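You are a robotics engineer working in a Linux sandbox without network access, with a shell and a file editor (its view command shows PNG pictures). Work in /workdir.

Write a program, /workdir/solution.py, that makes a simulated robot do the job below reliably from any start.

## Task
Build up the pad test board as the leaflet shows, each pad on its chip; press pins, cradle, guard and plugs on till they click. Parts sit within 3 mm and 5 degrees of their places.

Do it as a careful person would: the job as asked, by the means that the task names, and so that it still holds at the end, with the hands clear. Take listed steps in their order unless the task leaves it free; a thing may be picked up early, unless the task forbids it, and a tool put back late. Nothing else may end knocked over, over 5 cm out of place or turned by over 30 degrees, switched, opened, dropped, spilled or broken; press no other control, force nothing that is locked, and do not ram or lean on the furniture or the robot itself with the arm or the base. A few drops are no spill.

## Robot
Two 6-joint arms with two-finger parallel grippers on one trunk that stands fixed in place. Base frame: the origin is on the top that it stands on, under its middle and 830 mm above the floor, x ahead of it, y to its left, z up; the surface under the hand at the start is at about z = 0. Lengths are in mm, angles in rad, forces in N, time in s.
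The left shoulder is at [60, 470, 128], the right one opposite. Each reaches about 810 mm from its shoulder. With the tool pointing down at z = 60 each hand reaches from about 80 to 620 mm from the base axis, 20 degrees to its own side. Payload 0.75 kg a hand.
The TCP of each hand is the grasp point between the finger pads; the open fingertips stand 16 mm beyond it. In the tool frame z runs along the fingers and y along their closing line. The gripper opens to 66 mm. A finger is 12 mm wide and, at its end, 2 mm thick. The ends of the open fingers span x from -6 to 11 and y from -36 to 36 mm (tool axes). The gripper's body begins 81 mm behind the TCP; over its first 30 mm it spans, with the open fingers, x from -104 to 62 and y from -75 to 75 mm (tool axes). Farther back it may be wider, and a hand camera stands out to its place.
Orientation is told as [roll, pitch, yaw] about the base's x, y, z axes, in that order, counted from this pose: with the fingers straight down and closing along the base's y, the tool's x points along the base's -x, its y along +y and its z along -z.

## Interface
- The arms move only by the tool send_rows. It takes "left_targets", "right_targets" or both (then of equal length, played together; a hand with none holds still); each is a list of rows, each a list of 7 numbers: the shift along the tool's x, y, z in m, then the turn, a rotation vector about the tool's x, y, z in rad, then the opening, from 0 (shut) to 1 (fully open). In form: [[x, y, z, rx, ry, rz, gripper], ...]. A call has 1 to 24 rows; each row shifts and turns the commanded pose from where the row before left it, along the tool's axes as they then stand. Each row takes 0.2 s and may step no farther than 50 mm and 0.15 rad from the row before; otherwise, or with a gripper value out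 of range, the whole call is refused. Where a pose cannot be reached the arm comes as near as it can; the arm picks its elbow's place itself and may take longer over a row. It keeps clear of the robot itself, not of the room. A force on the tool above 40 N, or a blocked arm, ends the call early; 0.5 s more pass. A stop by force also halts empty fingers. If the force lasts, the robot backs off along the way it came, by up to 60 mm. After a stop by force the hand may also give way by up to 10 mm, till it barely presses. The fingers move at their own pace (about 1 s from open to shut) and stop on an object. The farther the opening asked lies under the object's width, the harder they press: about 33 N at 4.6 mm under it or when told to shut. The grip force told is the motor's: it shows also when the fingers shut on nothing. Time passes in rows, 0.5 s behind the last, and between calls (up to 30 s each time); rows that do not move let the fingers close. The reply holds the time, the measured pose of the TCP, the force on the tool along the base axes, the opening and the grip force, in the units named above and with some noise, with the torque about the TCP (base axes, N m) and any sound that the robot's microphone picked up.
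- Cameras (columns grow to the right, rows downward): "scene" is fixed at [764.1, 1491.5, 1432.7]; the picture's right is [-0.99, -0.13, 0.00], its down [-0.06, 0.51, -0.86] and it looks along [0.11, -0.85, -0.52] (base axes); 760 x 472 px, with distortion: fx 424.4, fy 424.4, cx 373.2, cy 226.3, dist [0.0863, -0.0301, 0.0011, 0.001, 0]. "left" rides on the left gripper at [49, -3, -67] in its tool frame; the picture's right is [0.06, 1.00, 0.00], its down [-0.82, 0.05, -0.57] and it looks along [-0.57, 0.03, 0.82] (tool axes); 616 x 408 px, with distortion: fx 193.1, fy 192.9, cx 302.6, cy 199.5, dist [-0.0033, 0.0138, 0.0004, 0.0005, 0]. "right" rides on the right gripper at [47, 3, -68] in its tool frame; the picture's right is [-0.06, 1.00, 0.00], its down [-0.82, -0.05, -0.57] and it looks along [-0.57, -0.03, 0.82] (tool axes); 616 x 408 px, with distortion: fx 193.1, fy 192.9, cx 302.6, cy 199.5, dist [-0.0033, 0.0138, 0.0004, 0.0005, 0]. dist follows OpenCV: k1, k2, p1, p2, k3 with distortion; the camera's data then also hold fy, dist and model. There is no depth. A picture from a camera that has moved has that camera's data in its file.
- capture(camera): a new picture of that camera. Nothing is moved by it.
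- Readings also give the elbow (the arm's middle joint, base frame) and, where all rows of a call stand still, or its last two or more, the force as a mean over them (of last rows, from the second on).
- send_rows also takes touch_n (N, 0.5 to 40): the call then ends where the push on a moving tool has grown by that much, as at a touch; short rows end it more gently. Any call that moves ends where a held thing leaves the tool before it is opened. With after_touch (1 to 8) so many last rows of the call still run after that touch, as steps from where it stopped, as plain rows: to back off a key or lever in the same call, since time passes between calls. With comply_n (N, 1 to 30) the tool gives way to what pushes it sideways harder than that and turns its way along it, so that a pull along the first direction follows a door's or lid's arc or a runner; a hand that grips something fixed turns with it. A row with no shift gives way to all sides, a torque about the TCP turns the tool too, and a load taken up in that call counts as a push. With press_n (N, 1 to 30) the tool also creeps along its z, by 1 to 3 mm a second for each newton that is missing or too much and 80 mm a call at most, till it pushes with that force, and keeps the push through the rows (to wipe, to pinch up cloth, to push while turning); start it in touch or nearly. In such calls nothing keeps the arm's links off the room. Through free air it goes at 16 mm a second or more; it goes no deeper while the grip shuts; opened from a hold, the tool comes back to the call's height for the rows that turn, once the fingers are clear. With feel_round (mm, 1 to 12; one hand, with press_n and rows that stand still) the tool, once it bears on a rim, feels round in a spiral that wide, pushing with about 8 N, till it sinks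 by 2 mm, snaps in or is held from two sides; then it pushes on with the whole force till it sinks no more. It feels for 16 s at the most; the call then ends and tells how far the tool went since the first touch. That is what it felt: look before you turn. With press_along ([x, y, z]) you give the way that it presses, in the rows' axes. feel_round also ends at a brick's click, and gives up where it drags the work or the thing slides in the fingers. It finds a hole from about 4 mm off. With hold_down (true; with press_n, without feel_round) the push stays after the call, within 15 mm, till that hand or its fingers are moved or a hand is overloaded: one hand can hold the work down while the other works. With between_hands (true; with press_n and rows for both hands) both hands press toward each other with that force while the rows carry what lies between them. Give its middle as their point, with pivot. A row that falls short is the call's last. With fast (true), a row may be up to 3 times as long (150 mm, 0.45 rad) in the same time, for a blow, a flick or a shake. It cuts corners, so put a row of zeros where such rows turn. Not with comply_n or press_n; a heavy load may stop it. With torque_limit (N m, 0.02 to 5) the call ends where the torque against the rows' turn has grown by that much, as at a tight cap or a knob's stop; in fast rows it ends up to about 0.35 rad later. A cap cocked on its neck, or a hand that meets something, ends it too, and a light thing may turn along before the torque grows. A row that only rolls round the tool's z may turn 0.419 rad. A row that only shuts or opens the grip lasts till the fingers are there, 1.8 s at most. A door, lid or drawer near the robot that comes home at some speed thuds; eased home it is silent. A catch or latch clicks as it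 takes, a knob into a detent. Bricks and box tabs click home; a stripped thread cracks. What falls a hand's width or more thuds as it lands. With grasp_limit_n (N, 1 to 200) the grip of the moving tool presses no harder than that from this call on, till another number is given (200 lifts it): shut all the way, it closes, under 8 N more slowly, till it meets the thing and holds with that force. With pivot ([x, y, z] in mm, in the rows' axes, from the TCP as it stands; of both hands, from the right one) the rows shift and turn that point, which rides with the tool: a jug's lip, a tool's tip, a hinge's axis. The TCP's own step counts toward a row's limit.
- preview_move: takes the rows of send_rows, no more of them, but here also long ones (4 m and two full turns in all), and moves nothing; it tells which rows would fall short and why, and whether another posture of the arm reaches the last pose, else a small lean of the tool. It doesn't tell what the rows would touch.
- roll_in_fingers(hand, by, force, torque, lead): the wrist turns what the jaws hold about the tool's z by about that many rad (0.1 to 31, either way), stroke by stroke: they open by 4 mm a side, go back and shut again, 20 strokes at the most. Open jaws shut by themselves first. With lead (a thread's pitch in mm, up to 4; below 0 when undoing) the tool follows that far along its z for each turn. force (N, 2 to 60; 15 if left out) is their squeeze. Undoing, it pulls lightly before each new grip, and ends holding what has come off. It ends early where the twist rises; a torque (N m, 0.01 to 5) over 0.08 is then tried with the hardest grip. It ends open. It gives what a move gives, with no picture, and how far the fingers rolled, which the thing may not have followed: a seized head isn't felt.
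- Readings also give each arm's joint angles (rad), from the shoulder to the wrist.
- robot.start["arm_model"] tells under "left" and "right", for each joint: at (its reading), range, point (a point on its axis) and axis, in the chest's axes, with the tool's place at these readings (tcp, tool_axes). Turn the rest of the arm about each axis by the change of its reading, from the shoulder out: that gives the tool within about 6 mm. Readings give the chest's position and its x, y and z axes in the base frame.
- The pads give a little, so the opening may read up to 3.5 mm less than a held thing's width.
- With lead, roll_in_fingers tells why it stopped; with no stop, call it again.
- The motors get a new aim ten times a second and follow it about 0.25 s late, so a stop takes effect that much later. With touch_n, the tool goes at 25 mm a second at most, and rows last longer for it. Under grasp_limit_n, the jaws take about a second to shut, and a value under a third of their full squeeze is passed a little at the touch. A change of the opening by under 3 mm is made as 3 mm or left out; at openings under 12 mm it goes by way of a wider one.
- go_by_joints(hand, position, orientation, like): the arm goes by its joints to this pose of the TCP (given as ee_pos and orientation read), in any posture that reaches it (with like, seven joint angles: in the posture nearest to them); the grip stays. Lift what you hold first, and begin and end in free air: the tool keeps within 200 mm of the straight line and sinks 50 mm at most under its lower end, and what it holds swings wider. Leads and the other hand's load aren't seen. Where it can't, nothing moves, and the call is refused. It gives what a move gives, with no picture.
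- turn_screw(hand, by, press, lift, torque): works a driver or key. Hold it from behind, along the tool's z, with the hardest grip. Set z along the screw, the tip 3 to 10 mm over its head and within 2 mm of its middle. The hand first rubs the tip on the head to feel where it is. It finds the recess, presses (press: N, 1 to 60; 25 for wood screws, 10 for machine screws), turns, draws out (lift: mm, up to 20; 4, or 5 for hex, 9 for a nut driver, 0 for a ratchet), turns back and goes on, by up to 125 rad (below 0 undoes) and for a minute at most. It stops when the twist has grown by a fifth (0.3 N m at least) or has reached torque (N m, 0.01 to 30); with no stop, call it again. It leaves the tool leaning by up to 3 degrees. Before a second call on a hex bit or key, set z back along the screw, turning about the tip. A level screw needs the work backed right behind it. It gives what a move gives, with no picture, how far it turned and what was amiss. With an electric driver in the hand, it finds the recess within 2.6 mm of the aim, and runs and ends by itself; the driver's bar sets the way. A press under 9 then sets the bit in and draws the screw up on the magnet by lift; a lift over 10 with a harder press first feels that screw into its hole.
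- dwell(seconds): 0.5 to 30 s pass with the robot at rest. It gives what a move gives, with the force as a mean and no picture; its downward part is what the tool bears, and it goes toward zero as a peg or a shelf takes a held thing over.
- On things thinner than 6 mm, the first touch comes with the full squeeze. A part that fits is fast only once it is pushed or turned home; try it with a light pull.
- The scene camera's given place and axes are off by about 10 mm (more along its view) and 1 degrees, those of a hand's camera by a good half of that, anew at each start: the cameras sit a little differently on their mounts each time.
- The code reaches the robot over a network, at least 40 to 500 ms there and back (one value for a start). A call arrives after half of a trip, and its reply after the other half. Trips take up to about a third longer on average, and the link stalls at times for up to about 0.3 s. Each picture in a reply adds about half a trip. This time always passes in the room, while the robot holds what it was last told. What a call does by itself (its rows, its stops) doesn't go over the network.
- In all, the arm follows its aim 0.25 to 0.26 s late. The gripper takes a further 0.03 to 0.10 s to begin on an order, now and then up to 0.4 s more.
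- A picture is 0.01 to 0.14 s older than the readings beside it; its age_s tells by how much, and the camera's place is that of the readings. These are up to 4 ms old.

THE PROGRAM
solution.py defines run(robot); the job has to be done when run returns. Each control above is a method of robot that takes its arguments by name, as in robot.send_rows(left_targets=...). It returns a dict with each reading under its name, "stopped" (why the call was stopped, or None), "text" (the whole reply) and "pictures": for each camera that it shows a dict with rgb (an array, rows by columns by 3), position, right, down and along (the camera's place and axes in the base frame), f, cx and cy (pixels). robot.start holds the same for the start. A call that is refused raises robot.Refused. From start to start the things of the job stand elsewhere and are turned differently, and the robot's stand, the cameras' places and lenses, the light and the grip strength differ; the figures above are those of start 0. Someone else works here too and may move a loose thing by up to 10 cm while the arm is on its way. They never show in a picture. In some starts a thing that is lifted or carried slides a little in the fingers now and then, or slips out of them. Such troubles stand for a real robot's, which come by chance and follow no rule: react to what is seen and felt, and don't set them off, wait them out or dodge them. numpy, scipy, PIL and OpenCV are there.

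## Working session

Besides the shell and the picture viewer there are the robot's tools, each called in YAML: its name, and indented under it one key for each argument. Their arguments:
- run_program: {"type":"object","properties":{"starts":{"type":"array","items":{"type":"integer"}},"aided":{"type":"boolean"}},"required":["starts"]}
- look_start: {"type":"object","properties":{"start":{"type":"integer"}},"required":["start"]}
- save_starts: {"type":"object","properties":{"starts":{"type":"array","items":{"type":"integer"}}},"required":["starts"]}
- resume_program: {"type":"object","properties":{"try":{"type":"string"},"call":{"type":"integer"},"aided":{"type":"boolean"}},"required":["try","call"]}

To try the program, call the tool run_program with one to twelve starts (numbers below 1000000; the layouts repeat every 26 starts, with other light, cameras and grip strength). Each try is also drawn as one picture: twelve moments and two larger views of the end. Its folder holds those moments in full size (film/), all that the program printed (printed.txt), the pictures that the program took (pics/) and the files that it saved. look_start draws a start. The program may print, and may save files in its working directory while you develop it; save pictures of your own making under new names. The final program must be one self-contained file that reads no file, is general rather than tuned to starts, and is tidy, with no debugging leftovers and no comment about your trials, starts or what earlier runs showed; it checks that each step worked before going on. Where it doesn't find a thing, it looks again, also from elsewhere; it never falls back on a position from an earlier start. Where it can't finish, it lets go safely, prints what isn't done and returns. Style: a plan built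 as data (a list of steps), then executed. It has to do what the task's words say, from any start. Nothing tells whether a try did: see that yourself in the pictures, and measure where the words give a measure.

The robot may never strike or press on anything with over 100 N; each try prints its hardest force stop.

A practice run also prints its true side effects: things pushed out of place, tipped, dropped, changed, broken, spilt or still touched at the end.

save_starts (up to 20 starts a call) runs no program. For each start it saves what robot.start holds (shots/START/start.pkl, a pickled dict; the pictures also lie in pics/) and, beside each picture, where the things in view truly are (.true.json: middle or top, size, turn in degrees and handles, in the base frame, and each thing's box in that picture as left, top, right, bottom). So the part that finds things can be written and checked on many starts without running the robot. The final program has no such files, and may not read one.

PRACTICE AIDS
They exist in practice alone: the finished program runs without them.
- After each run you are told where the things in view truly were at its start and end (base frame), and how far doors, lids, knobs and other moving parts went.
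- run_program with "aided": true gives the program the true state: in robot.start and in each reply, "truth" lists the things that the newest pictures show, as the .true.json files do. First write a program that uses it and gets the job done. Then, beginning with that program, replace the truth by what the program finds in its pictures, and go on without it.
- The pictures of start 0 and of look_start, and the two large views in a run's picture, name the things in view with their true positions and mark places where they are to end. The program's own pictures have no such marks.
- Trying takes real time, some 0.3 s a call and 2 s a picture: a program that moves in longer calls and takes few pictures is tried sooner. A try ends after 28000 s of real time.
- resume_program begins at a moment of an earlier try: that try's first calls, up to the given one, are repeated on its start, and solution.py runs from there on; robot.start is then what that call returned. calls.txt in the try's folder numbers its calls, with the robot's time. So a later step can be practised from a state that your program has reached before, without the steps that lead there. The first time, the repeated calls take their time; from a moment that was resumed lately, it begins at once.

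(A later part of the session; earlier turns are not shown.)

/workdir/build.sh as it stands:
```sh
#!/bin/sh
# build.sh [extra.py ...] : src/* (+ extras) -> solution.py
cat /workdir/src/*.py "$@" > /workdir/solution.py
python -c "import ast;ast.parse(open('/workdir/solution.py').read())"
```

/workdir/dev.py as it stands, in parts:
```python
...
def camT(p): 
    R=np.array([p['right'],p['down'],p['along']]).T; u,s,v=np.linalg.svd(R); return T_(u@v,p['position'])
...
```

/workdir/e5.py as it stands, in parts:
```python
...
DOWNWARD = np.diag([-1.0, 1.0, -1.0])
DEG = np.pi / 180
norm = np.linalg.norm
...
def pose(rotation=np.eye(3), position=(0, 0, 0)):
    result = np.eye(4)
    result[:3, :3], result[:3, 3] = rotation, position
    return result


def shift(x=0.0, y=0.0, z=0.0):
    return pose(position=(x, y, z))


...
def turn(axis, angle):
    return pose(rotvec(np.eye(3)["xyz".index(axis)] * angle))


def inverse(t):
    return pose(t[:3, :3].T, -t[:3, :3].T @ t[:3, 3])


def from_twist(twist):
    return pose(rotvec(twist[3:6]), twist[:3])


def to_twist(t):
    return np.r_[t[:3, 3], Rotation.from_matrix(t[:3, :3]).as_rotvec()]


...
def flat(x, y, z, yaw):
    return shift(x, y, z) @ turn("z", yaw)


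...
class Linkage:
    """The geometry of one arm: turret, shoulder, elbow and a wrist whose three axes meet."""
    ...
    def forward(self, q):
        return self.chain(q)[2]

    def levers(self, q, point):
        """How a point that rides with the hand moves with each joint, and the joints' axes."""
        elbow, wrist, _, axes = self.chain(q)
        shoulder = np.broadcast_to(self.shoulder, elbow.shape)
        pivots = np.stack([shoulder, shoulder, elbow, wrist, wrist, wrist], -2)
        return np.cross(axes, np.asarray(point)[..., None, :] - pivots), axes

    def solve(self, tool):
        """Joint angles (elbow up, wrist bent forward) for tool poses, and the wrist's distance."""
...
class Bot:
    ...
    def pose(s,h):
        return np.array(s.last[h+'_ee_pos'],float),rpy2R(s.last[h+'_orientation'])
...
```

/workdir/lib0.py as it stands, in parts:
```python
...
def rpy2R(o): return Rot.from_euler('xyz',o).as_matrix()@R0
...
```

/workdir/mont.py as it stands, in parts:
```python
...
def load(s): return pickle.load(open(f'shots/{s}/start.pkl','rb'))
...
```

run_program:
  starts: [2,7]

```text
start 2: the program ran to its end; ended at 246 s after 220 calls; force stops 0; side effects: none; picture: runs/009_start2/film.png
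truly, at the start (base frame, mm): pad test board middle [240.0, 20.0, 22.0], turned -90.0 degrees; gap pad middle [200.0, 273.0, 19.0], turned -90.0 degrees; gap pad middle [199.0, 208.0, 18.0], turned -90.0 degrees; gap pad middle [200.0, 338.0, 20.0], turned -90.0 degrees; heat sink middle [277.0, 273.0, 23.0], turned -90.0 degrees; cooling fan middle [272.0, -194.0, 18.0], turned 172.0 degrees; cooling fan middle [328.0, -131.0, 18.0], turned -58.0 degrees; push pin middle [302.0, 125.0, 6.0], turned 89.0 degrees; push pin middle [363.0, 414.0, 6.0], turned -54.0 degrees; push pin middle [153.0, 184.0, 12.0], turned 164.0 degrees; fan cradle middle [178.0, -151.0, 20.0], turned 41.0 degrees; fan guard middle [265.0, -380.0, 15.0], turned 25.0 degrees; sensor plug middle [190.0, -327.0, 14.0], turned 28.0 degrees; sensor plug middle [259.0, -275.0, 14.0], turned 72.0 degrees; sensor plug middle [65.0, -228.0, 7.0], turned -154.0 degrees; test board leaflet middle [523.0, 110.0, 133.0], turned -90.0 degrees
truly, at the end (base frame, mm): pad test board middle [240.0, 20.0, 22.0], turned -90.0 degrees; gap pad middle [200.0, 273.0, 19.0], turned -90.0 degrees; gap pad middle [199.0, 208.0, 18.0], turned -90.0 degrees; gap pad middle [200.0, 338.0, 20.0], turned -90.0 degrees; heat sink middle [277.0, 273.0, 23.0], turned -90.0 degrees; cooling fan middle [272.0, -194.0, 18.0], turned 172.0 degrees; cooling fan middle [328.0, -131.0, 18.0], turned -58.0 degrees; push pin middle [302.0, 125.0, 6.0], turned 89.0 degrees; push pin middle [363.0, 414.0, 6.0], turned -54.0 degrees; push pin middle [153.0, 184.0, 12.0], turned 164.0 degrees; fan cradle middle [178.0, -151.0, 20.0], turned 41.0 degrees; fan guard middle [265.0, -380.0, 15.0], turned 25.0 degrees; sensor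 plug middle [190.0, -327.0, 14.0], turned 28.0 degrees; sensor plug middle [259.0, -275.0, 14.0], turned 72.0 degrees; sensor plug middle [65.0, -228.0, 7.0], turned -154.0 degrees; test board leaflet middle [523.0, 110.0, 133.0], turned -90.0 degrees
[[-3.05433  3.05433]
 [-1.81514  1.22173]
 [ 0.03491  3.10669]
 [-3.05433  3.05433]
 [-1.8326   2.19911]
 [-3.05433  3.05433]]

start 7: the program ran to its end; ended at 248 s after 220 calls; force stops 0; side effects: none; picture: runs/009_start7/film.png
truly, at the start (base frame, mm): pad test board middle [243.0, 40.0, 22.0], turned -18.0 degrees; heat sink middle [272.0, 270.0, 23.0], turned -90.0 degrees; cooling fan middle [345.0, -109.0, 16.0], turned 75.0 degrees; cooling fan middle [378.0, -357.0, 16.0], turned -90.0 degrees; push pin middle [272.0, 418.0, 6.0], turned -56.0 degrees; push pin middle [255.0, 156.0, 14.0], turned -78.0 degrees; push pin middle [393.0, 358.0, 6.0], turned -19.0 degrees; fan cradle middle [189.0, -185.0, 20.0], turned 6.0 degrees; fan guard middle [141.0, -283.0, 14.0], turned -84.0 degrees; sensor plug middle [199.0, -305.0, 14.0], turned -174.0 degrees; sensor plug middle [319.0, -179.0, 14.0], turned -138.0 degrees; sensor plug middle [326.0, -394.0, 6.0], turned -47.0 degrees; test board leaflet middle [513.0, 46.0, 133.0], turned -95.0 degrees; fan board middle [260.0, -245.0, 13.0], turned -90.0 degrees; heat sink board middle [260.0, 270.0, 13.0], turned -90.0 degrees
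truly, at the end (base frame, mm): pad test board middle [243.0, 40.0, 22.0], turned -18.0 degrees; heat sink middle [272.0, 270.0, 23.0], turned -90.0 degrees; cooling fan middle [345.0, -109.0, 16.0], turned 75.0 degrees; cooling fan middle [378.0, -357.0, 16.0], turned -90.0 degrees; push pin middle [272.0, 418.0, 6.0], turned -56.0 degrees; push pin middle [255.0, 156.0, 14.0], turned -78.0 degrees; push pin middle [393.0, 358.0, 6.0], turned -19.0 degrees; fan cradle middle [189.0, -185.0, 20.0], turned 6.0 degrees; fan guard middle [141.0, -283.0, 14.0], turned -84.0 degrees; sensor plug middle [199.0, -305.0, 14.0], turned -174.0 degrees; sensor plug middle [319.0, -179.0, 14.0], turned -138.0 degrees; sensor plug middle [326.0, -394.0, 6.0], turned -47.0 degrees; test board leaflet middle [513.0, 46.0, 133.0], turned -95.0 degrees; heat sink board middle [260.0, 270.0, 13.0], turned -90.0 degrees; fan board middle [260.0, -245.0, 13.0], turned -90.0 degrees; seventh island drawer middle [32.0, 130.0, -171.0], slid to 0.0 (shut 0.0, open 360.0)
truly, parts that move: seventh island drawer slides from 0 (shut) to 360 (open) mm: 0 at the start, 0 to 0 on the way, 0 at the end
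[[-3.05433  3.05433]
 [-1.81514  1.22173]
 [ 0.03491  3.10669]
 [-3.05433  3.05433]
 [-1.8326   2.19911]
 [-3.05433  3.05433]]
```

```bash
cd /workdir && python -c "import matplotlib; print(matplotlib.__version__)"; cat > t11.py <<'EOF'
import pickle,numpy as np
np.set_printoptions(linewidth=250,suppress=True,precision=1)
for run in('009_start2','009_start7'):
    L=pickle.load(open(f'runs/{run}/log.pkl','rb'))
    for j in range(6):
        R=[l for l in L if l[0][1]==j]; q0=R[0][1][j]
        print(run,j,' '.join(f"{'' if l[0][0]=='s' else 'd'}{(l[1][j]-q0)*1000:.0f}:{(l[2][j]-q0)*1000:.1f}" for l in R))
    print(np.diff([l[3] for l in L])[:12])
EOF
python t11.py
```

```text
009_start2 0 0:-3.8 2:-0.4 4:1.2 6:2.9 8:5.5 10:6.8 12:9.1 14:11.1 d14:11.8 d14:11.9 d14:12.8 12:12.9 10:12.9 8:13.1 6:8.8 4:6.5 2:4.1 0:2.0 -2:0.8 d-2:0.7 d-2:0.8 d-2:-0.4 0:-0.4 2:-0.5 4:-0.4 6:-0.4 8:2.2 10:7.9 12:10.6 14:12.4 d14:12.6 d14:12.8 d14:12.9
009_start2 1 0:-8.9 4:-8.2 8:-8.3 12:1.9 16:2.9 20:6.9 24:11.7 28:15.2 32:19.1 36:20.7 40:28.3 44:30.0 48:37.1 52:39.7 d52:41.5 d52:41.8 d52:42.6 48:42.9 44:43.0 40:43.8 36:42.0 32:42.3 28:41.3 24:40.9 20:41.4 16:42.3 12:39.6 8:36.4 4:35.8 0:33.5 -4:24.7 d-4:24.5 d-4:23.2 d-4:21.0 0:19.8 4:19.9 8:19.7 12:19.7 16:20.7 20:20.5 24:20.0 28:19.9 32:19.6 36:26.9 40:31.6 44:31.5 48:39.6 52:41.4 d52:41.7 d52:42.1 d52:43.4
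009_start2 2 0:-6.8 3:-6.6 6:-5.9 9:-1.3 12:4.8 15:6.3 18:8.0 21:10.3 24:10.5 d24:9.3 d24:10.5 d24:12.3 21:10.0 18:9.7 15:10.2 12:10.2 9:12.7 6:5.1 3:6.7 0:3.8 -3:-1.6 d-3:-2.2 d-3:-3.0 d-3:-3.0 0:-3.9 3:-1.0 6:5.6 9:5.8 12:5.8 15:10.5 18:12.3 21:17.2 24:15.8 d24:17.1 d24:18.1 d24:17.6
009_start2 3 0:-3.8 2:-3.8 4:-2.4 6:-0.8 8:-0.7 10:9.3 12:9.3 14:8.6 d14:8.6 d14:8.6 d14:8.6 12:8.6 10:8.6 8:8.6 6:5.1 4:5.1 2:5.1 0:-1.0 -2:-2.0 d-2:-2.0 d-2:-2.0 d-2:-2.0 0:-2.0 2:-2.0 4:-1.6 6:-1.6 8:-1.6 10:8.7 12:8.8 14:8.7 d14:10.6 d14:10.6 d14:10.6
009_start2 4 0:2.3 2:2.3 4:2.0 6:3.3 8:9.8 10:11.3 12:11.4 14:11.5 d14:10.4 d14:10.3 d14:12.8 12:12.8 10:12.8 8:13.0 6:13.6 4:12.6 2:11.5 0:9.0 -2:9.4 d-2:9.9 d-2:7.6 d-2:5.2 0:5.4 2:4.5 4:3.7 6:7.4 8:7.4 10:6.8 12:6.2 14:7.4 d14:11.9 d14:12.4 d14:12.8
009_start2 5 0:-0.4 2:0.1 4:-0.0 6:1.1 8:1.1 10:1.0 12:1.2 14:6.5 d14:6.5 d14:6.5 d14:6.5 12:5.9 10:6.5 8:8.3 6:8.3 4:8.1 2:8.1 0:4.9 -2:3.9 d-2:3.9 d-2:3.9 d-2:4.3 0:4.3 2:4.3 4:4.9 6:4.5 8:4.3 10:4.4 12:10.9 14:10.9 d14:11.0 d14:11.2 d14:11.2
[0.9 1.  0.9 0.9 0.9 1.  0.9 1.2 1.2 2.7 0.9 0.9]
009_start7 0 0:-3.1 2:-0.4 4:1.0 6:3.1 8:4.2 10:6.8 12:8.7 14:10.9 d14:11.0 d14:11.5 d14:12.8 12:12.6 10:12.7 8:12.5 6:9.9 4:8.6 2:5.5 0:5.1 -2:1.3 d-2:0.9 d-2:0.7 d-2:-0.0 0:0.2 2:0.2 4:0.5 6:3.0 8:4.7 10:7.5 12:7.9 14:10.4 d14:11.1 d14:10.9 d14:11.5
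009_start7 1 0:6.9 4:7.2 8:7.0 12:7.3 16:7.6 20:10.8 24:12.4 28:15.9 32:21.1 36:24.2 40:24.7 44:33.3 48:33.5 52:39.7 d52:41.4 d52:41.3 d52:42.3 48:42.3 44:44.1 40:43.0 36:44.1 32:43.7 28:43.5 24:41.9 20:41.9 16:41.8 12:40.5 8:37.9 4:36.9 0:27.8 -4:21.4 d-4:20.9 d-4:21.2 d-4:19.8 0:19.3 4:18.5 8:18.3 12:17.0 16:17.3 20:17.4 24:17.4 28:17.1 32:17.2 36:27.3 40:27.3 44:27.8 48:37.6 52:38.3 d52:38.0 d52:37.7 d52:39.0
009_start7 2 0:0.0 3:2.7 6:6.9 9:7.9 12:11.3 15:13.2 18:13.2 21:13.4 24:15.0 d24:15.3 d24:15.7 d24:16.7 21:16.7 18:16.7 15:13.8 12:13.0 9:8.9 6:4.2 3:0.9 0:-0.7 -3:-2.8 d-3:-2.4 d-3:-4.0 d-3:-3.2 0:-3.7 3:-3.5 6:-2.5 9:-1.1 12:-0.7 15:3.0 18:6.1 21:12.0 24:15.3 d24:15.6 d24:14.6 d24:15.9
009_start7 3 0:-3.2 2:-4.2 4:1.2 6:2.3 8:2.3 10:2.3 12:6.0 14:8.7 d14:9.4 d14:9.4 d14:9.4 12:9.4 10:9.4 8:9.4 6:4.2 4:4.2 2:4.2 0:2.5 -2:2.5 d-2:2.5 d-2:2.5 d-2:2.6 0:1.6 2:1.6 4:1.6 6:1.6 8:1.6 10:9.5 12:9.0 14:9.8 d14:9.8 d14:9.8 d14:9.8
009_start7 4 0:-2.3 2:-2.8 4:-2.5 6:-0.0 8:0.3 10:14.0 12:14.3 14:14.7 d14:15.0 d14:15.6 d14:16.1 12:16.4 10:14.2 8:14.7 6:14.9 4:14.9 2:15.2 0:4.0 -2:3.5 d-2:4.5 d-2:4.2 d-2:3.6 0:3.6 2:3.0 4:2.2 6:5.0 8:4.7 10:4.4 12:5.6 14:16.5 d14:16.8 d14:17.6 d14:18.1
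009_start7 5 0:-1.2 2:4.4 4:4.3 6:4.5 8:4.5 10:4.5 12:9.9 14:12.7 d14:12.8 d14:12.7 d14:13.5 12:13.7 10:13.7 8:13.7 6:13.6 4:7.9 2:7.9 0:7.9 -2:7.9 d-2:8.1 d-2:8.1 d-2:8.1 0:8.1 2:8.1 4:7.7 6:7.7 8:7.7 10:10.5 12:10.7 14:10.7 d14:10.7 d14:10.7 d14:12.6
[0.9 0.9 1.  0.9 0.9 0.9 1.  1.1 1.3 2.7 0.9 1. ]Traceback (most recent call last):
  File "<string>", line 1, in <module>
    import matplotlib; print(matplotlib.__version__)
    ^^^^^^^^^^^^^^^^^
ModuleNotFoundError: No module named 'matplotlib'
```

```bash
cd /workdir && cat > x/j2.py <<'EOF'


import pickle
PLAY=np.array([2.5,15,4,2.5,3,3.5])/1000
def run(robot):
    st=robot.start; h='left'; K=Linkage(st['arm_model'][h],st['chest position']); log=[]
    def rd(r): return K.solve(pose(Rotation.from_euler('xyz',r[h+'_orientation']).as_matrix()@DOWNWARD,r[h+'_ee_pos']))[0]
    q=rd(st); qc=q+np.array([0,-.012,-.008,0,0,0]); e=np.zeros(6)
    def go(step,n=1,pad=0,tag=None):
        nonlocal qc,q,e
        P=[K.forward(qc+step*k/n) for k in range(n+1)]; qc=qc+step
        rows=[[*(t[:3]/1000),*t[3:],1] for t in (to_twist(inverse(a)@b) for a,b in zip(P,P[1:]))]+[[0,0,0,0,0,0,1]]*pad
        r=robot.send_rows(**{h+'_targets':[[float(v) for v in x] for x in rows]})
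        q1=rd(r); e=np.clip(e+step-(q1-q),-PLAY,PLAY)
        big=np.abs(q1-q)>.05; e[big]=(np.sign(q1-q)*PLAY*.7)[big]
        q=q1; log.append((tag,qc.copy(),q.copy(),r['time'],r[h+'_ft_force']))
    rng=np.random.default_rng(0)
    def toward(T,mode,n=1,tag=None):
        d=K.solve(T)[0]-q
        if mode>=1:
            now=K.forward(q); err=to_twist(inverse(now)@T)
            if norm(err[3:])<1.2*DEG:
                J=K.levers(q,now[:3,3])[0][:3].T; d=np.r_[np.linalg.solve(J,T[:3,3]-now[:3,3]),0,0,0]
        step=np.where(np.abs(d)>np.array([.5,1.5,.7,1.5,1.5,3])/1000,d*(.8 if mode==2 else 1)+np.sign(d)*PLAY-e,-e*.5 if mode==2 else 0)
        go(step,n,1,tag)
    for i in range(24):
        while True:
            T=flat(rng.uniform(150,380),rng.uniform(0,400),rng.uniform(130,170),rng.uniform(-2,1))@pose(DOWNWARD)@turn('y',rng.choice([0,0,.7,-.7]))
            q1,dist=K.solve(T)
            if 250<dist<580 and .4<q1[4]<2 and abs(q1[5])<2.6 and abs(q1[3])<1.3 and T[0,3]-200*T[0,2]<380: break
        mode=i%3
        go(q1-q+np.sign(q1-q)*PLAY*.7-e,int(np.abs(q1-q).max()/.06)//2*1+12 if np.abs(q1-q).max()<1.3 else 23,1,('big',i,mode,T)) if np.abs(q1-q).max()<1.5 else [go((q1-q)/k,23,0,('pre',i,mode,T)) for k in(3,2,1)]
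        for k in range(8): toward(T,mode,1,('s',i,mode,T))
        for k in range(1,7):
            T2=shift(0,0,-4*k)@T; toward(T2,mode,2,('d',i,mode,T2))
    pickle.dump((log,st['arm_model'],st['chest position']),open('log.pkl','wb'))
EOF
./build.sh x/j2.py
```

```text
(no output)
```

run_program:
  starts: [2,7]

```text
start 2: the program ran to its end; ended at 600 s after 374 calls; force stops 0; side effects: none; picture: runs/010_start2/film.png
truly, at the start (base frame, mm): pad test board middle [240.0, 20.0, 22.0], turned -90.0 degrees; gap pad middle [200.0, 273.0, 19.0], turned -90.0 degrees; gap pad middle [199.0, 208.0, 18.0], turned -90.0 degrees; gap pad middle [200.0, 338.0, 20.0], turned -90.0 degrees; heat sink middle [277.0, 273.0, 23.0], turned -90.0 degrees; cooling fan middle [272.0, -194.0, 18.0], turned 172.0 degrees; cooling fan middle [328.0, -131.0, 18.0], turned -58.0 degrees; push pin middle [302.0, 125.0, 6.0], turned 89.0 degrees; push pin middle [363.0, 414.0, 6.0], turned -54.0 degrees; push pin middle [153.0, 184.0, 12.0], turned 164.0 degrees; fan cradle middle [178.0, -151.0, 20.0], turned 41.0 degrees; fan guard middle [265.0, -380.0, 15.0], turned 25.0 degrees; sensor plug middle [190.0, -327.0, 14.0], turned 28.0 degrees; sensor plug middle [259.0, -275.0, 14.0], turned 72.0 degrees; sensor plug middle [65.0, -228.0, 7.0], turned -154.0 degrees; test board leaflet middle [523.0, 110.0, 133.0], turned -90.0 degrees
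truly, at the end (base frame, mm): pad test board middle [240.0, 20.0, 22.0], turned -90.0 degrees; gap pad middle [200.0, 273.0, 19.0], turned -90.0 degrees; gap pad middle [199.0, 208.0, 18.0], turned -90.0 degrees; gap pad middle [200.0, 338.0, 20.0], turned -90.0 degrees; heat sink middle [277.0, 273.0, 23.0], turned -90.0 degrees; cooling fan middle [272.0, -194.0, 18.0], turned 172.0 degrees; cooling fan middle [328.0, -131.0, 18.0], turned -58.0 degrees; push pin middle [302.0, 125.0, 6.0], turned 89.0 degrees; push pin middle [363.0, 414.0, 6.0], turned -54.0 degrees; push pin middle [153.0, 184.0, 12.0], turned 164.0 degrees; fan cradle middle [178.0, -151.0, 20.0], turned 41.0 degrees; fan guard middle [265.0, -380.0, 15.0], turned 25.0 degrees; sensor plug middle [190.0, -327.0, 14.0], turned 28.0 degrees; sensor plug middle [259.0, -275.0, 14.0], turned 72.0 degrees; sensor plug middle [65.0, -228.0, 7.0], turned -154.0 degrees; heat sink board middle [265.0, 273.0, 13.0], turned -90.0 degrees

start 7: the program ran to its end; ended at 602 s after 374 calls; force stops 0; side effects: none; picture: runs/010_start7/film.png
truly, at the start (base frame, mm): pad test board middle [243.0, 40.0, 22.0], turned -18.0 degrees; heat sink middle [272.0, 270.0, 23.0], turned -90.0 degrees; cooling fan middle [345.0, -109.0, 16.0], turned 75.0 degrees; cooling fan middle [378.0, -357.0, 16.0], turned -90.0 degrees; push pin middle [272.0, 418.0, 6.0], turned -56.0 degrees; push pin middle [255.0, 156.0, 14.0], turned -78.0 degrees; push pin middle [393.0, 358.0, 6.0], turned -19.0 degrees; fan cradle middle [189.0, -185.0, 20.0], turned 6.0 degrees; fan guard middle [141.0, -283.0, 14.0], turned -84.0 degrees; sensor plug middle [199.0, -305.0, 14.0], turned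 -174.0 degrees; sensor plug middle [319.0, -179.0, 14.0], turned -138.0 degrees; sensor plug middle [326.0, -394.0, 6.0], turned -47.0 degrees; test board leaflet middle [513.0, 46.0, 133.0], turned -95.0 degrees; fan board middle [260.0, -245.0, 13.0], turned -90.0 degrees; heat sink board middle [260.0, 270.0, 13.0], turned -90.0 degrees
truly, at the end (base frame, mm): pad test board middle [243.0, 40.0, 22.0], turned -18.0 degrees; heat sink middle [272.0, 270.0, 23.0], turned -90.0 degrees; cooling fan middle [345.0, -109.0, 16.0], turned 75.0 degrees; cooling fan middle [378.0, -357.0, 16.0], turned -90.0 degrees; push pin middle [272.0, 418.0, 6.0], turned -56.0 degrees; push pin middle [255.0, 156.0, 14.0], turned -78.0 degrees; push pin middle [393.0, 358.0, 6.0], turned -19.0 degrees; fan cradle middle [189.0, -185.0, 20.0], turned 6.0 degrees; fan guard middle [141.0, -283.0, 14.0], turned -84.0 degrees; sensor plug middle [199.0, -305.0, 14.0], turned -174.0 degrees; sensor plug middle [319.0, -179.0, 14.0], turned -138.0 degrees; sensor plug middle [326.0, -394.0, 6.0], turned -47.0 degrees; heat sink board middle [260.0, 270.0, 13.0], turned -90.0 degrees; fan board middle [260.0, -245.0, 13.0], turned -90.0 degrees; test board leaflet middle [513.0, 46.0, 133.0], turned -95.0 degrees; seventh island drawer middle [32.0, 130.0, -171.0], slid to 0.0 (shut 0.0, open 360.0)
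truly, parts that move: seventh island drawer slides from 0 (shut) to 360 (open) mm: 0 at the start, 0 to 0 on the way, 0 at the end; sixth island drawer slides from 0 (shut) to 360 (open) mm: 0 at the start, 0 to 0 on the way, 0 at the end
```

```bash
cd /workdir && cat > t12.py <<'EOF'
from devlib import *
import sys
np.set_printoptions(linewidth=250,suppress=True,precision=1)
R={}
for run in sys.argv[1:]:
    L,am,cp=pickle.load(open(f'runs/{run}/log.pkl','rb')); K=Linkage(am['left'],cp)
    for tag,qc,q,t,f in L:
        if tag[0]=='pre': continue
        T=K.forward(q); e=T[:3,3]-tag[3][:3,3]
        R.setdefault(tag[2],{}).setdefault((run,tag[1]),[]).append([norm(e[:2]),e[2],norm(to_twist(inverse(T)@tag[3])[3:])/DEG])
for m in R:
    a=np.array(list(R[m].values()))
    print('mode',m); print(' lat med',np.median(a[:,:,0],0)); print(' lat max',np.max(a[:,:,0],0)); print(' z rms  ',np.sqrt((a[:,:,1]**2).mean(0))); print(' ang    ',np.median(a[:,:,2],0))
    print(' best lat',a[:,1:9,0].min(1))
# sag model
X=[];Y=[]
for run in sys.argv[1:]:
    L,am,cp=pickle.load(open(f'runs/{run}/log.pkl','rb'))
    print(np.array([(qc-q)*1000 for tag,qc,q,t,f in L if tag[0]=='big'])[::3].T)
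EOF
python t12.py 010_start2 010_start7
```

```text
Traceback (most recent call last):
  File "/workdir/t12.py", line 12, in <module>
    a=np.array(list(R[m].values()))
ValueError: setting an array element with a sequence. The requested array has an inhomogeneous shape after 1 dimensions. The detected shape was (16,) + inhomogeneous part.
```

```bash
cd /workdir && sed -i "s/if tag\[0\]=='pre': continue/if tag[0] in('pre','big'): continue/; s/a\[:,1:9,0\]/a[:,0:8,0]/" t12.py && python t12.py 010_start2 010_start7
```

```text
mode 0
 lat med [0.8 0.7 0.8 0.7 0.6 0.7 0.6 0.6 1.  0.6 0.8 0.7 0.7 0.7]
 lat max [1.6 2.3 1.8 1.7 1.2 2.5 1.  1.3 2.8 1.7 1.4 1.6 0.9 1.6]
 z rms   [1.3 1.3 1.4 1.3 0.9 0.8 0.7 0.8 1.3 0.7 1.1 1.2 1.5 1.7]
 ang     [0.3 0.4 0.2 0.3 0.3 0.2 0.3 0.3 0.4 0.3 0.3 0.3 0.3 0.3]
 best lat [0.4 0.1 0.8 0.2 0.3 0.6 0.2 0.1 0.2 0.5 0.1 0.2 0.6 0.3 0.2 0.2]
mode 1
 lat med [0.7 0.6 0.6 0.5 0.4 0.5 0.3 0.3 0.5 0.5 0.8 0.5 0.7 0.6]
 lat max [1.3 1.3 1.6 1.  1.2 1.4 1.  1.7 1.6 1.9 1.4 1.2 2.  1.8]
 z rms   [1.3 1.  0.9 0.8 1.  0.7 0.7 0.7 1.6 1.4 3.2 1.4 2.6 2.8]
 ang     [0.4 0.5 0.5 0.5 0.4 0.5 0.5 0.5 0.6 1.3 0.8 0.8 0.8 0.7]
 best lat [0.1 0.1 0.  0.2 0.2 0.2 0.4 0.2 0.1 0.2 0.1 0.3 0.3 0.4 0.6 0.2]
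mode 2
 lat med [0.9 0.9 0.5 0.4 0.4 0.3 0.3 0.3 0.4 0.5 1.  0.7 0.6 0.6]
 lat max [1.8 1.7 1.5 1.5 1.1 1.  1.1 0.6 2.4 2.2 1.8 1.8 1.1 1.1]
 z rms   [1.1 1.2 0.8 0.8 0.8 0.7 0.6 0.6 1.5 1.6 1.6 1.2 1.4 1.5]
 ang     [0.4 0.4 0.4 0.4 0.4 0.4 0.4 0.4 0.6 1.3 0.9 0.9 0.8 1.2]
 best lat [0.1 0.3 0.2 0.  0.1 0.2 0.3 0.  0.2 0.2 0.1 0.2 0.3 0.2 0.2 0.2]
[[  0.4  -1.9  -1.2   3.1   7.9   3.3]
 [  5.   11.1 -30.   11.5  -4.5 -21.1]
 [-19.  -16.4  -4.6 -20.9   2.8  -3.6]
 [  0.3  -3.2   2.5  -7.3   7.1  -2.3]
 [  6.3  10.3  -5.    2.3 -16.3 -11.6]
 [ -5.7   0.5   2.3   4.7   3.1  -1.1]]
[[  3.   -5.9  -3.1   4.5  -7.7  -1.4]
 [ -2.4  -6.7 -39.5   1.1 -14.5 -35.4]
 [-16.9  -3.7   4.  -25.1   1.    0.2]
 [  3.3  -5.6   6.6 -15.1   7.8  12.7]
 [ 12.    6.7  -7.    8.7  -3.7  -7.1]
 [ -0.9  -3.4  -2.6   2.5  -6.5  -7.4]]
```

```bash
cd /workdir && python t8.py >/dev/null && python - <<'EOF'
import cv2
a=cv2.imread('v/a.png'); cv2.imwrite('v/b.png',a[:616])
EOF
ls runs/010_start2/ runs/010_start2/film
```

```text
runs/010_start2/:
calls.txt
film
film.png
log.pkl
pics
printed.txt
solution.py

runs/010_start2/film:
00_0s.png
01_22s.png
02_55s.png
03_77s.png
04_99s.png
05_148s.png
06_183s.png
07_255s.png
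08_321s.png
09_402s.png
10_553s.png
11_600s.png
```

View /workdir/v/b.png

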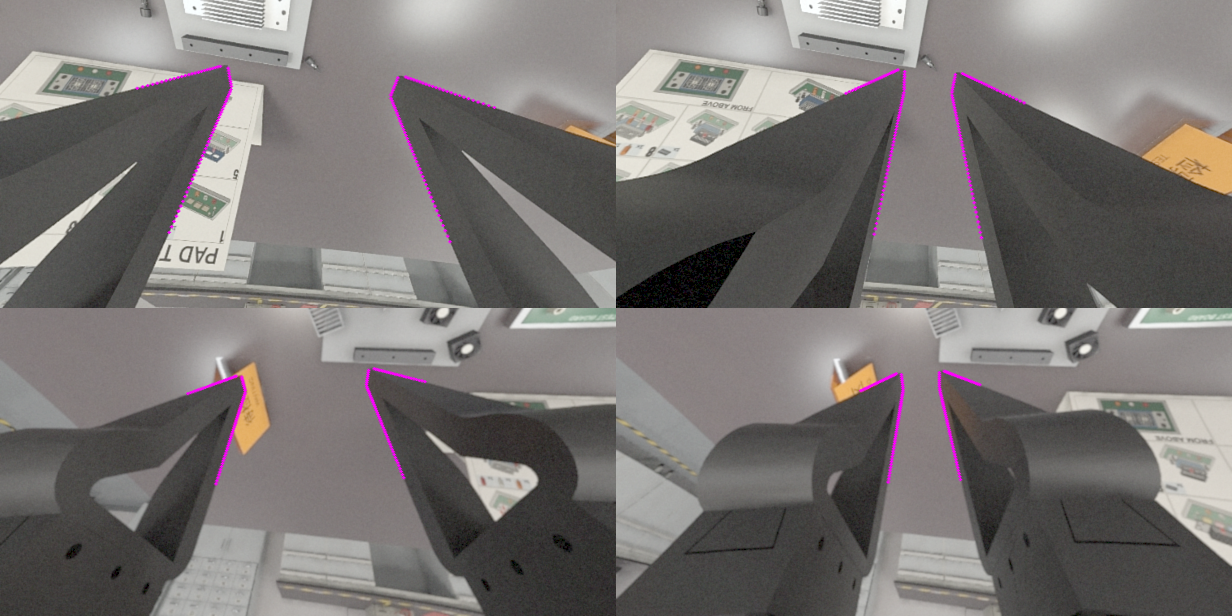

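```bash
cd /workdir && cat > t13.py <<'EOF'
from devlib import *
from lib0 import rpy2R
np.set_printoptions(linewidth=250,suppress=True,precision=1)
for s in sorted(int(x) for x in os.listdir('shots')):
    if not os.path.exists(f'shots/{s}/start.pkl'): continue
    st=pickle.load(open(f'shots/{s}/start.pkl','rb')); o=[]
    for h in('left','right'):
        p=st['pictures'][h]; m=inverse(pose(rpy2R(st[h+'_orientation']),st[h+'_ee_pos']))@camT(p)
        o.append(f"{m[:3,3]} {np.arctan2(-m[0,2],m[2,2])/DEG:.0f} f{p['f']:.0f} {p['rgb'].shape[:2]}")
    print(s,*o,st['pictures']['scene']['position'],st['arm_model']['left']['point'][1],st['chest position'])
D=pickle.load(open('v/cal.pkl','rb'))
for k,d in D.items(): print(k,(d['mount']@from_twist(d['x'][6:]))[:3,3],d['mount'][:3,3],d['x'][:6]/DEG)
EOF
python t13.py
```

```text
0 [ 48.5  -2.6 -66.9] 35 f193 (408, 616) [ 48.    2.8 -68.9] 35 f193 (408, 616) [ 764.1 1491.5 1432.7] [60.0, 470.0, 0.0] [0.2, 0.0, 128.0]
1 [ 48.1  -2.3 -68.2] 35 f193 (408, 616) [ 46.7   2.1 -68.7] 35 f193 (408, 616) [1705.7 1321.2 1494.6] [60.0, 470.0, 0.0] [-0.1, -0.0, 128.1]
2 [ 47.9  -2.1 -68.2] 35 f193 (408, 616) [ 46.1   2.4 -68.6] 35 f193 (408, 616) [-968.8 -598.2  988.4] [60.0, 470.0, 0.0] [-0.2, 0.0, 128.1]
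4 [ 46.1  -2.5 -68.4] 35 f193 (408, 616) [ 47.8   2.6 -68.9] 35 f193 (408, 616) [2360.4 -893.5  952.6] [60.0, 470.0, 0.0] [-0.1, -0.1, 127.9]
5 [ 48.   -2.8 -68.6] 35 f193 (408, 616) [ 46.3   2.9 -68.7] 35 f193 (408, 616) [1826.3  -98.7 1455.5] [60.0, 470.0, 0.0] [0.2, -0.0, 128.1]
7 [ 48.3  -2.4 -68.3] 35 f193 (408, 616) [ 46.3   2.2 -69.1] 35 f193 (408, 616) [-1887.   -102.1  1237.2] [60.0, 470.0, 0.0] [0.1, -0.0, 128.2]
8 [ 47.7  -2.1 -68.5] 35 f193 (408, 616) [ 46.8   1.9 -68.7] 35 f193 (408, 616) [-82.3 -14.4 643.4] [60.0, 470.0, 0.0] [-0.1, -0.1, 128.0]
9 [ 47.1  -1.4 -68.4] 35 f193 (408, 616) [ 47.    1.8 -68.9] 35 f193 (408, 616) [-71.1  18.9 658.5] [60.0, 470.0, 0.0] [0.0, -0.0, 128.0]
10 [ 46.4  -3.8 -68.5] 35 f193 (408, 616) [ 47.6   4.4 -69.1] 35 f193 (408, 616) [2192.   273.4 1091.7] [60.0, 470.0, 0.0] [-0.0, 0.1, 128.2]
11 [ 45.8  -3.4 -68.4] 35 f193 (408, 616) [ 48.1   3.6 -69.2] 35 f193 (408, 616) [2210.2  172.8 1063.7] [60.0, 470.0, 0.0] [-0.0, 0.1, 128.0]
12 [ 46.1  -2.3 -68.6] 35 f193 (408, 616) [ 47.6   2.7 -68.8] 35 f193 (408, 616) [-79.6   2.1 635.9] [60.0, 470.0, 0.0] [-0.0, 0.0, 128.1]
13 [ 47.5  -3.7 -68.3] 35 f193 (408, 616) [ 46.7   3.5 -69.3] 35 f193 (408, 616) [1658.3   81.  1428.7] [60.0, 470.0, 0.0] [0.1, 0.1, 128.0]
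14 [ 48.2  -2.9 -68.4] 35 f193 (408, 616) [ 46.1   2.9 -68.9] 35 f193 (408, 616) [-1036.6 -1324.4  1006.3] [60.0, 470.0, 0.0] [-0.0, -0.0, 128.0]
15 [ 47.3  -3.6 -68.4] 35 f193 (408, 616) [ 45.4   3.4 -66.8] 35 f193 (408, 616) [2468.8 -529.  1283.1] [60.0, 470.0, 0.0] [0.0, -0.0, 128.0]
17 [ 46.4  -3.4 -68.4] 35 f193 (408, 616) [ 47.9   3.2 -68.8] 35 f193 (408, 616) [2572.5 -611.5 1123.6] [60.0, 470.0, 0.0] [0.2, 0.1, 128.0]
19 [ 46.5  -1.9 -68.3] 35 f193 (408, 616) [ 47.9   1.9 -68.9] 35 f193 (408, 616) [-90.2  18.3 636.6] [60.0, 470.0, 0.0] [0.1, 0.2, 128.0]
20 [ 46.2  -3.3 -68.7] 35 f193 (408, 616) [ 48.2   3.2 -69.2] 35 f193 (408, 616) [1263.6  331.6 1173.9] [60.0, 470.0, 0.0] [0.1, -0.1, 128.0]
21 [ 46.3  -2.7 -68.2] 35 f193 (408, 616) [ 47.9   2.8 -69. ] 35 f193 (408, 616) [2325.7  -37.5 1173.7] [60.0, 470.0, 0.0] [0.2, 0.0, 127.9]
23 [ 47.3  -2.2 -68.2] 35 f193 (408, 616) [ 47.    2.2 -68.9] 35 f193 (408, 616) [2110.2  300.2 1484. ] [60.0, 470.0, 0.0] [-0.0, -0.0, 127.8]
24 [ 48.3  -3.  -68.7] 35 f193 (408, 616) [ 46.1   2.8 -68.7] 35 f193 (408, 616) [2208.4  286.5 1217.2] [60.0, 470.0, 0.0] [0.1, 0.0, 128.1]
25 [ 48.1  -3.  -68.3] 35 f193 (408, 616) [ 46.    3.  -68.9] 35 f193 (408, 616) [2570.6 -910.3 1501.3] [60.0, 470.0, 0.0] [-0.1, -0.0, 128.1]
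26 [ 47.7  -2.2 -68.3] 35 f193 (408, 616) [ 46.6   1.9 -68.7] 35 f193 (408, 616) [1734.2 1453.2 1429.5] [60.0, 470.0, 0.0] [-0.0, 0.2, 128.1]
27 [ 47.9  -3.8 -68. ] 35 f193 (408, 616) [ 46.4   3.5 -69. ] 35 f193 (408, 616) [-70.8   4.2 656.3] [60.0, 470.0, 0.0] [-0.1, -0.0, 127.9]
32 [ 46.2  -3.2 -68.2] 35 f193 (408, 616) [ 47.8   3.3 -68.8] 35 f193 (408, 616) [-164.7 1989.1 1365.4] [60.0, 470.0, 0.0] [-0.0, 0.0, 128.1]
42 [ 45.9  -2.6 -68.2] 35 f193 (408, 616) [ 48.4   2.9 -68.9] 35 f193 (408, 616) [2035.3 1555.  1254.6] [60.0, 470.0, 0.0] [-0.1, 0.2, 128.0]
('008_start2', 'left') [ 43.2  -5.3 -50. ] [ 47.9  -2.1 -68.2] [ 0.8 -0.5  0.3 -0.2 -2.4  6.7]
('008_start2', 'right') [ 48.7   1.6 -76.3] [ 46.1   2.4 -68.6] [ 2.7  1.3 -1.  -6.9 -0.2 -2.4]
('008_start19', 'left') [ 49.6   2.3 -64.9] [ 46.5  -1.9 -68.3] [-0.2  0.4 -0.1  0.5  0.5 -0.1]
('008_start19', 'right') [ 53.5   4.7 -79.1] [ 47.9   1.9 -68.9] [-0.7  0.1 -0.1  2.3  0.1  2.9]
('008_start7', 'left') [ 46.5  -6.1 -68.4] [ 48.3  -2.4 -68.3] [-1.  -0.9  0.8  2.3 -0.4 -0.5]
('008_start7', 'right') [ 40.1   7.5 -61.5] [ 46.3   2.2 -69.1] [ 1.   0.   0.3 -1.1 -1.7  4.6]
```

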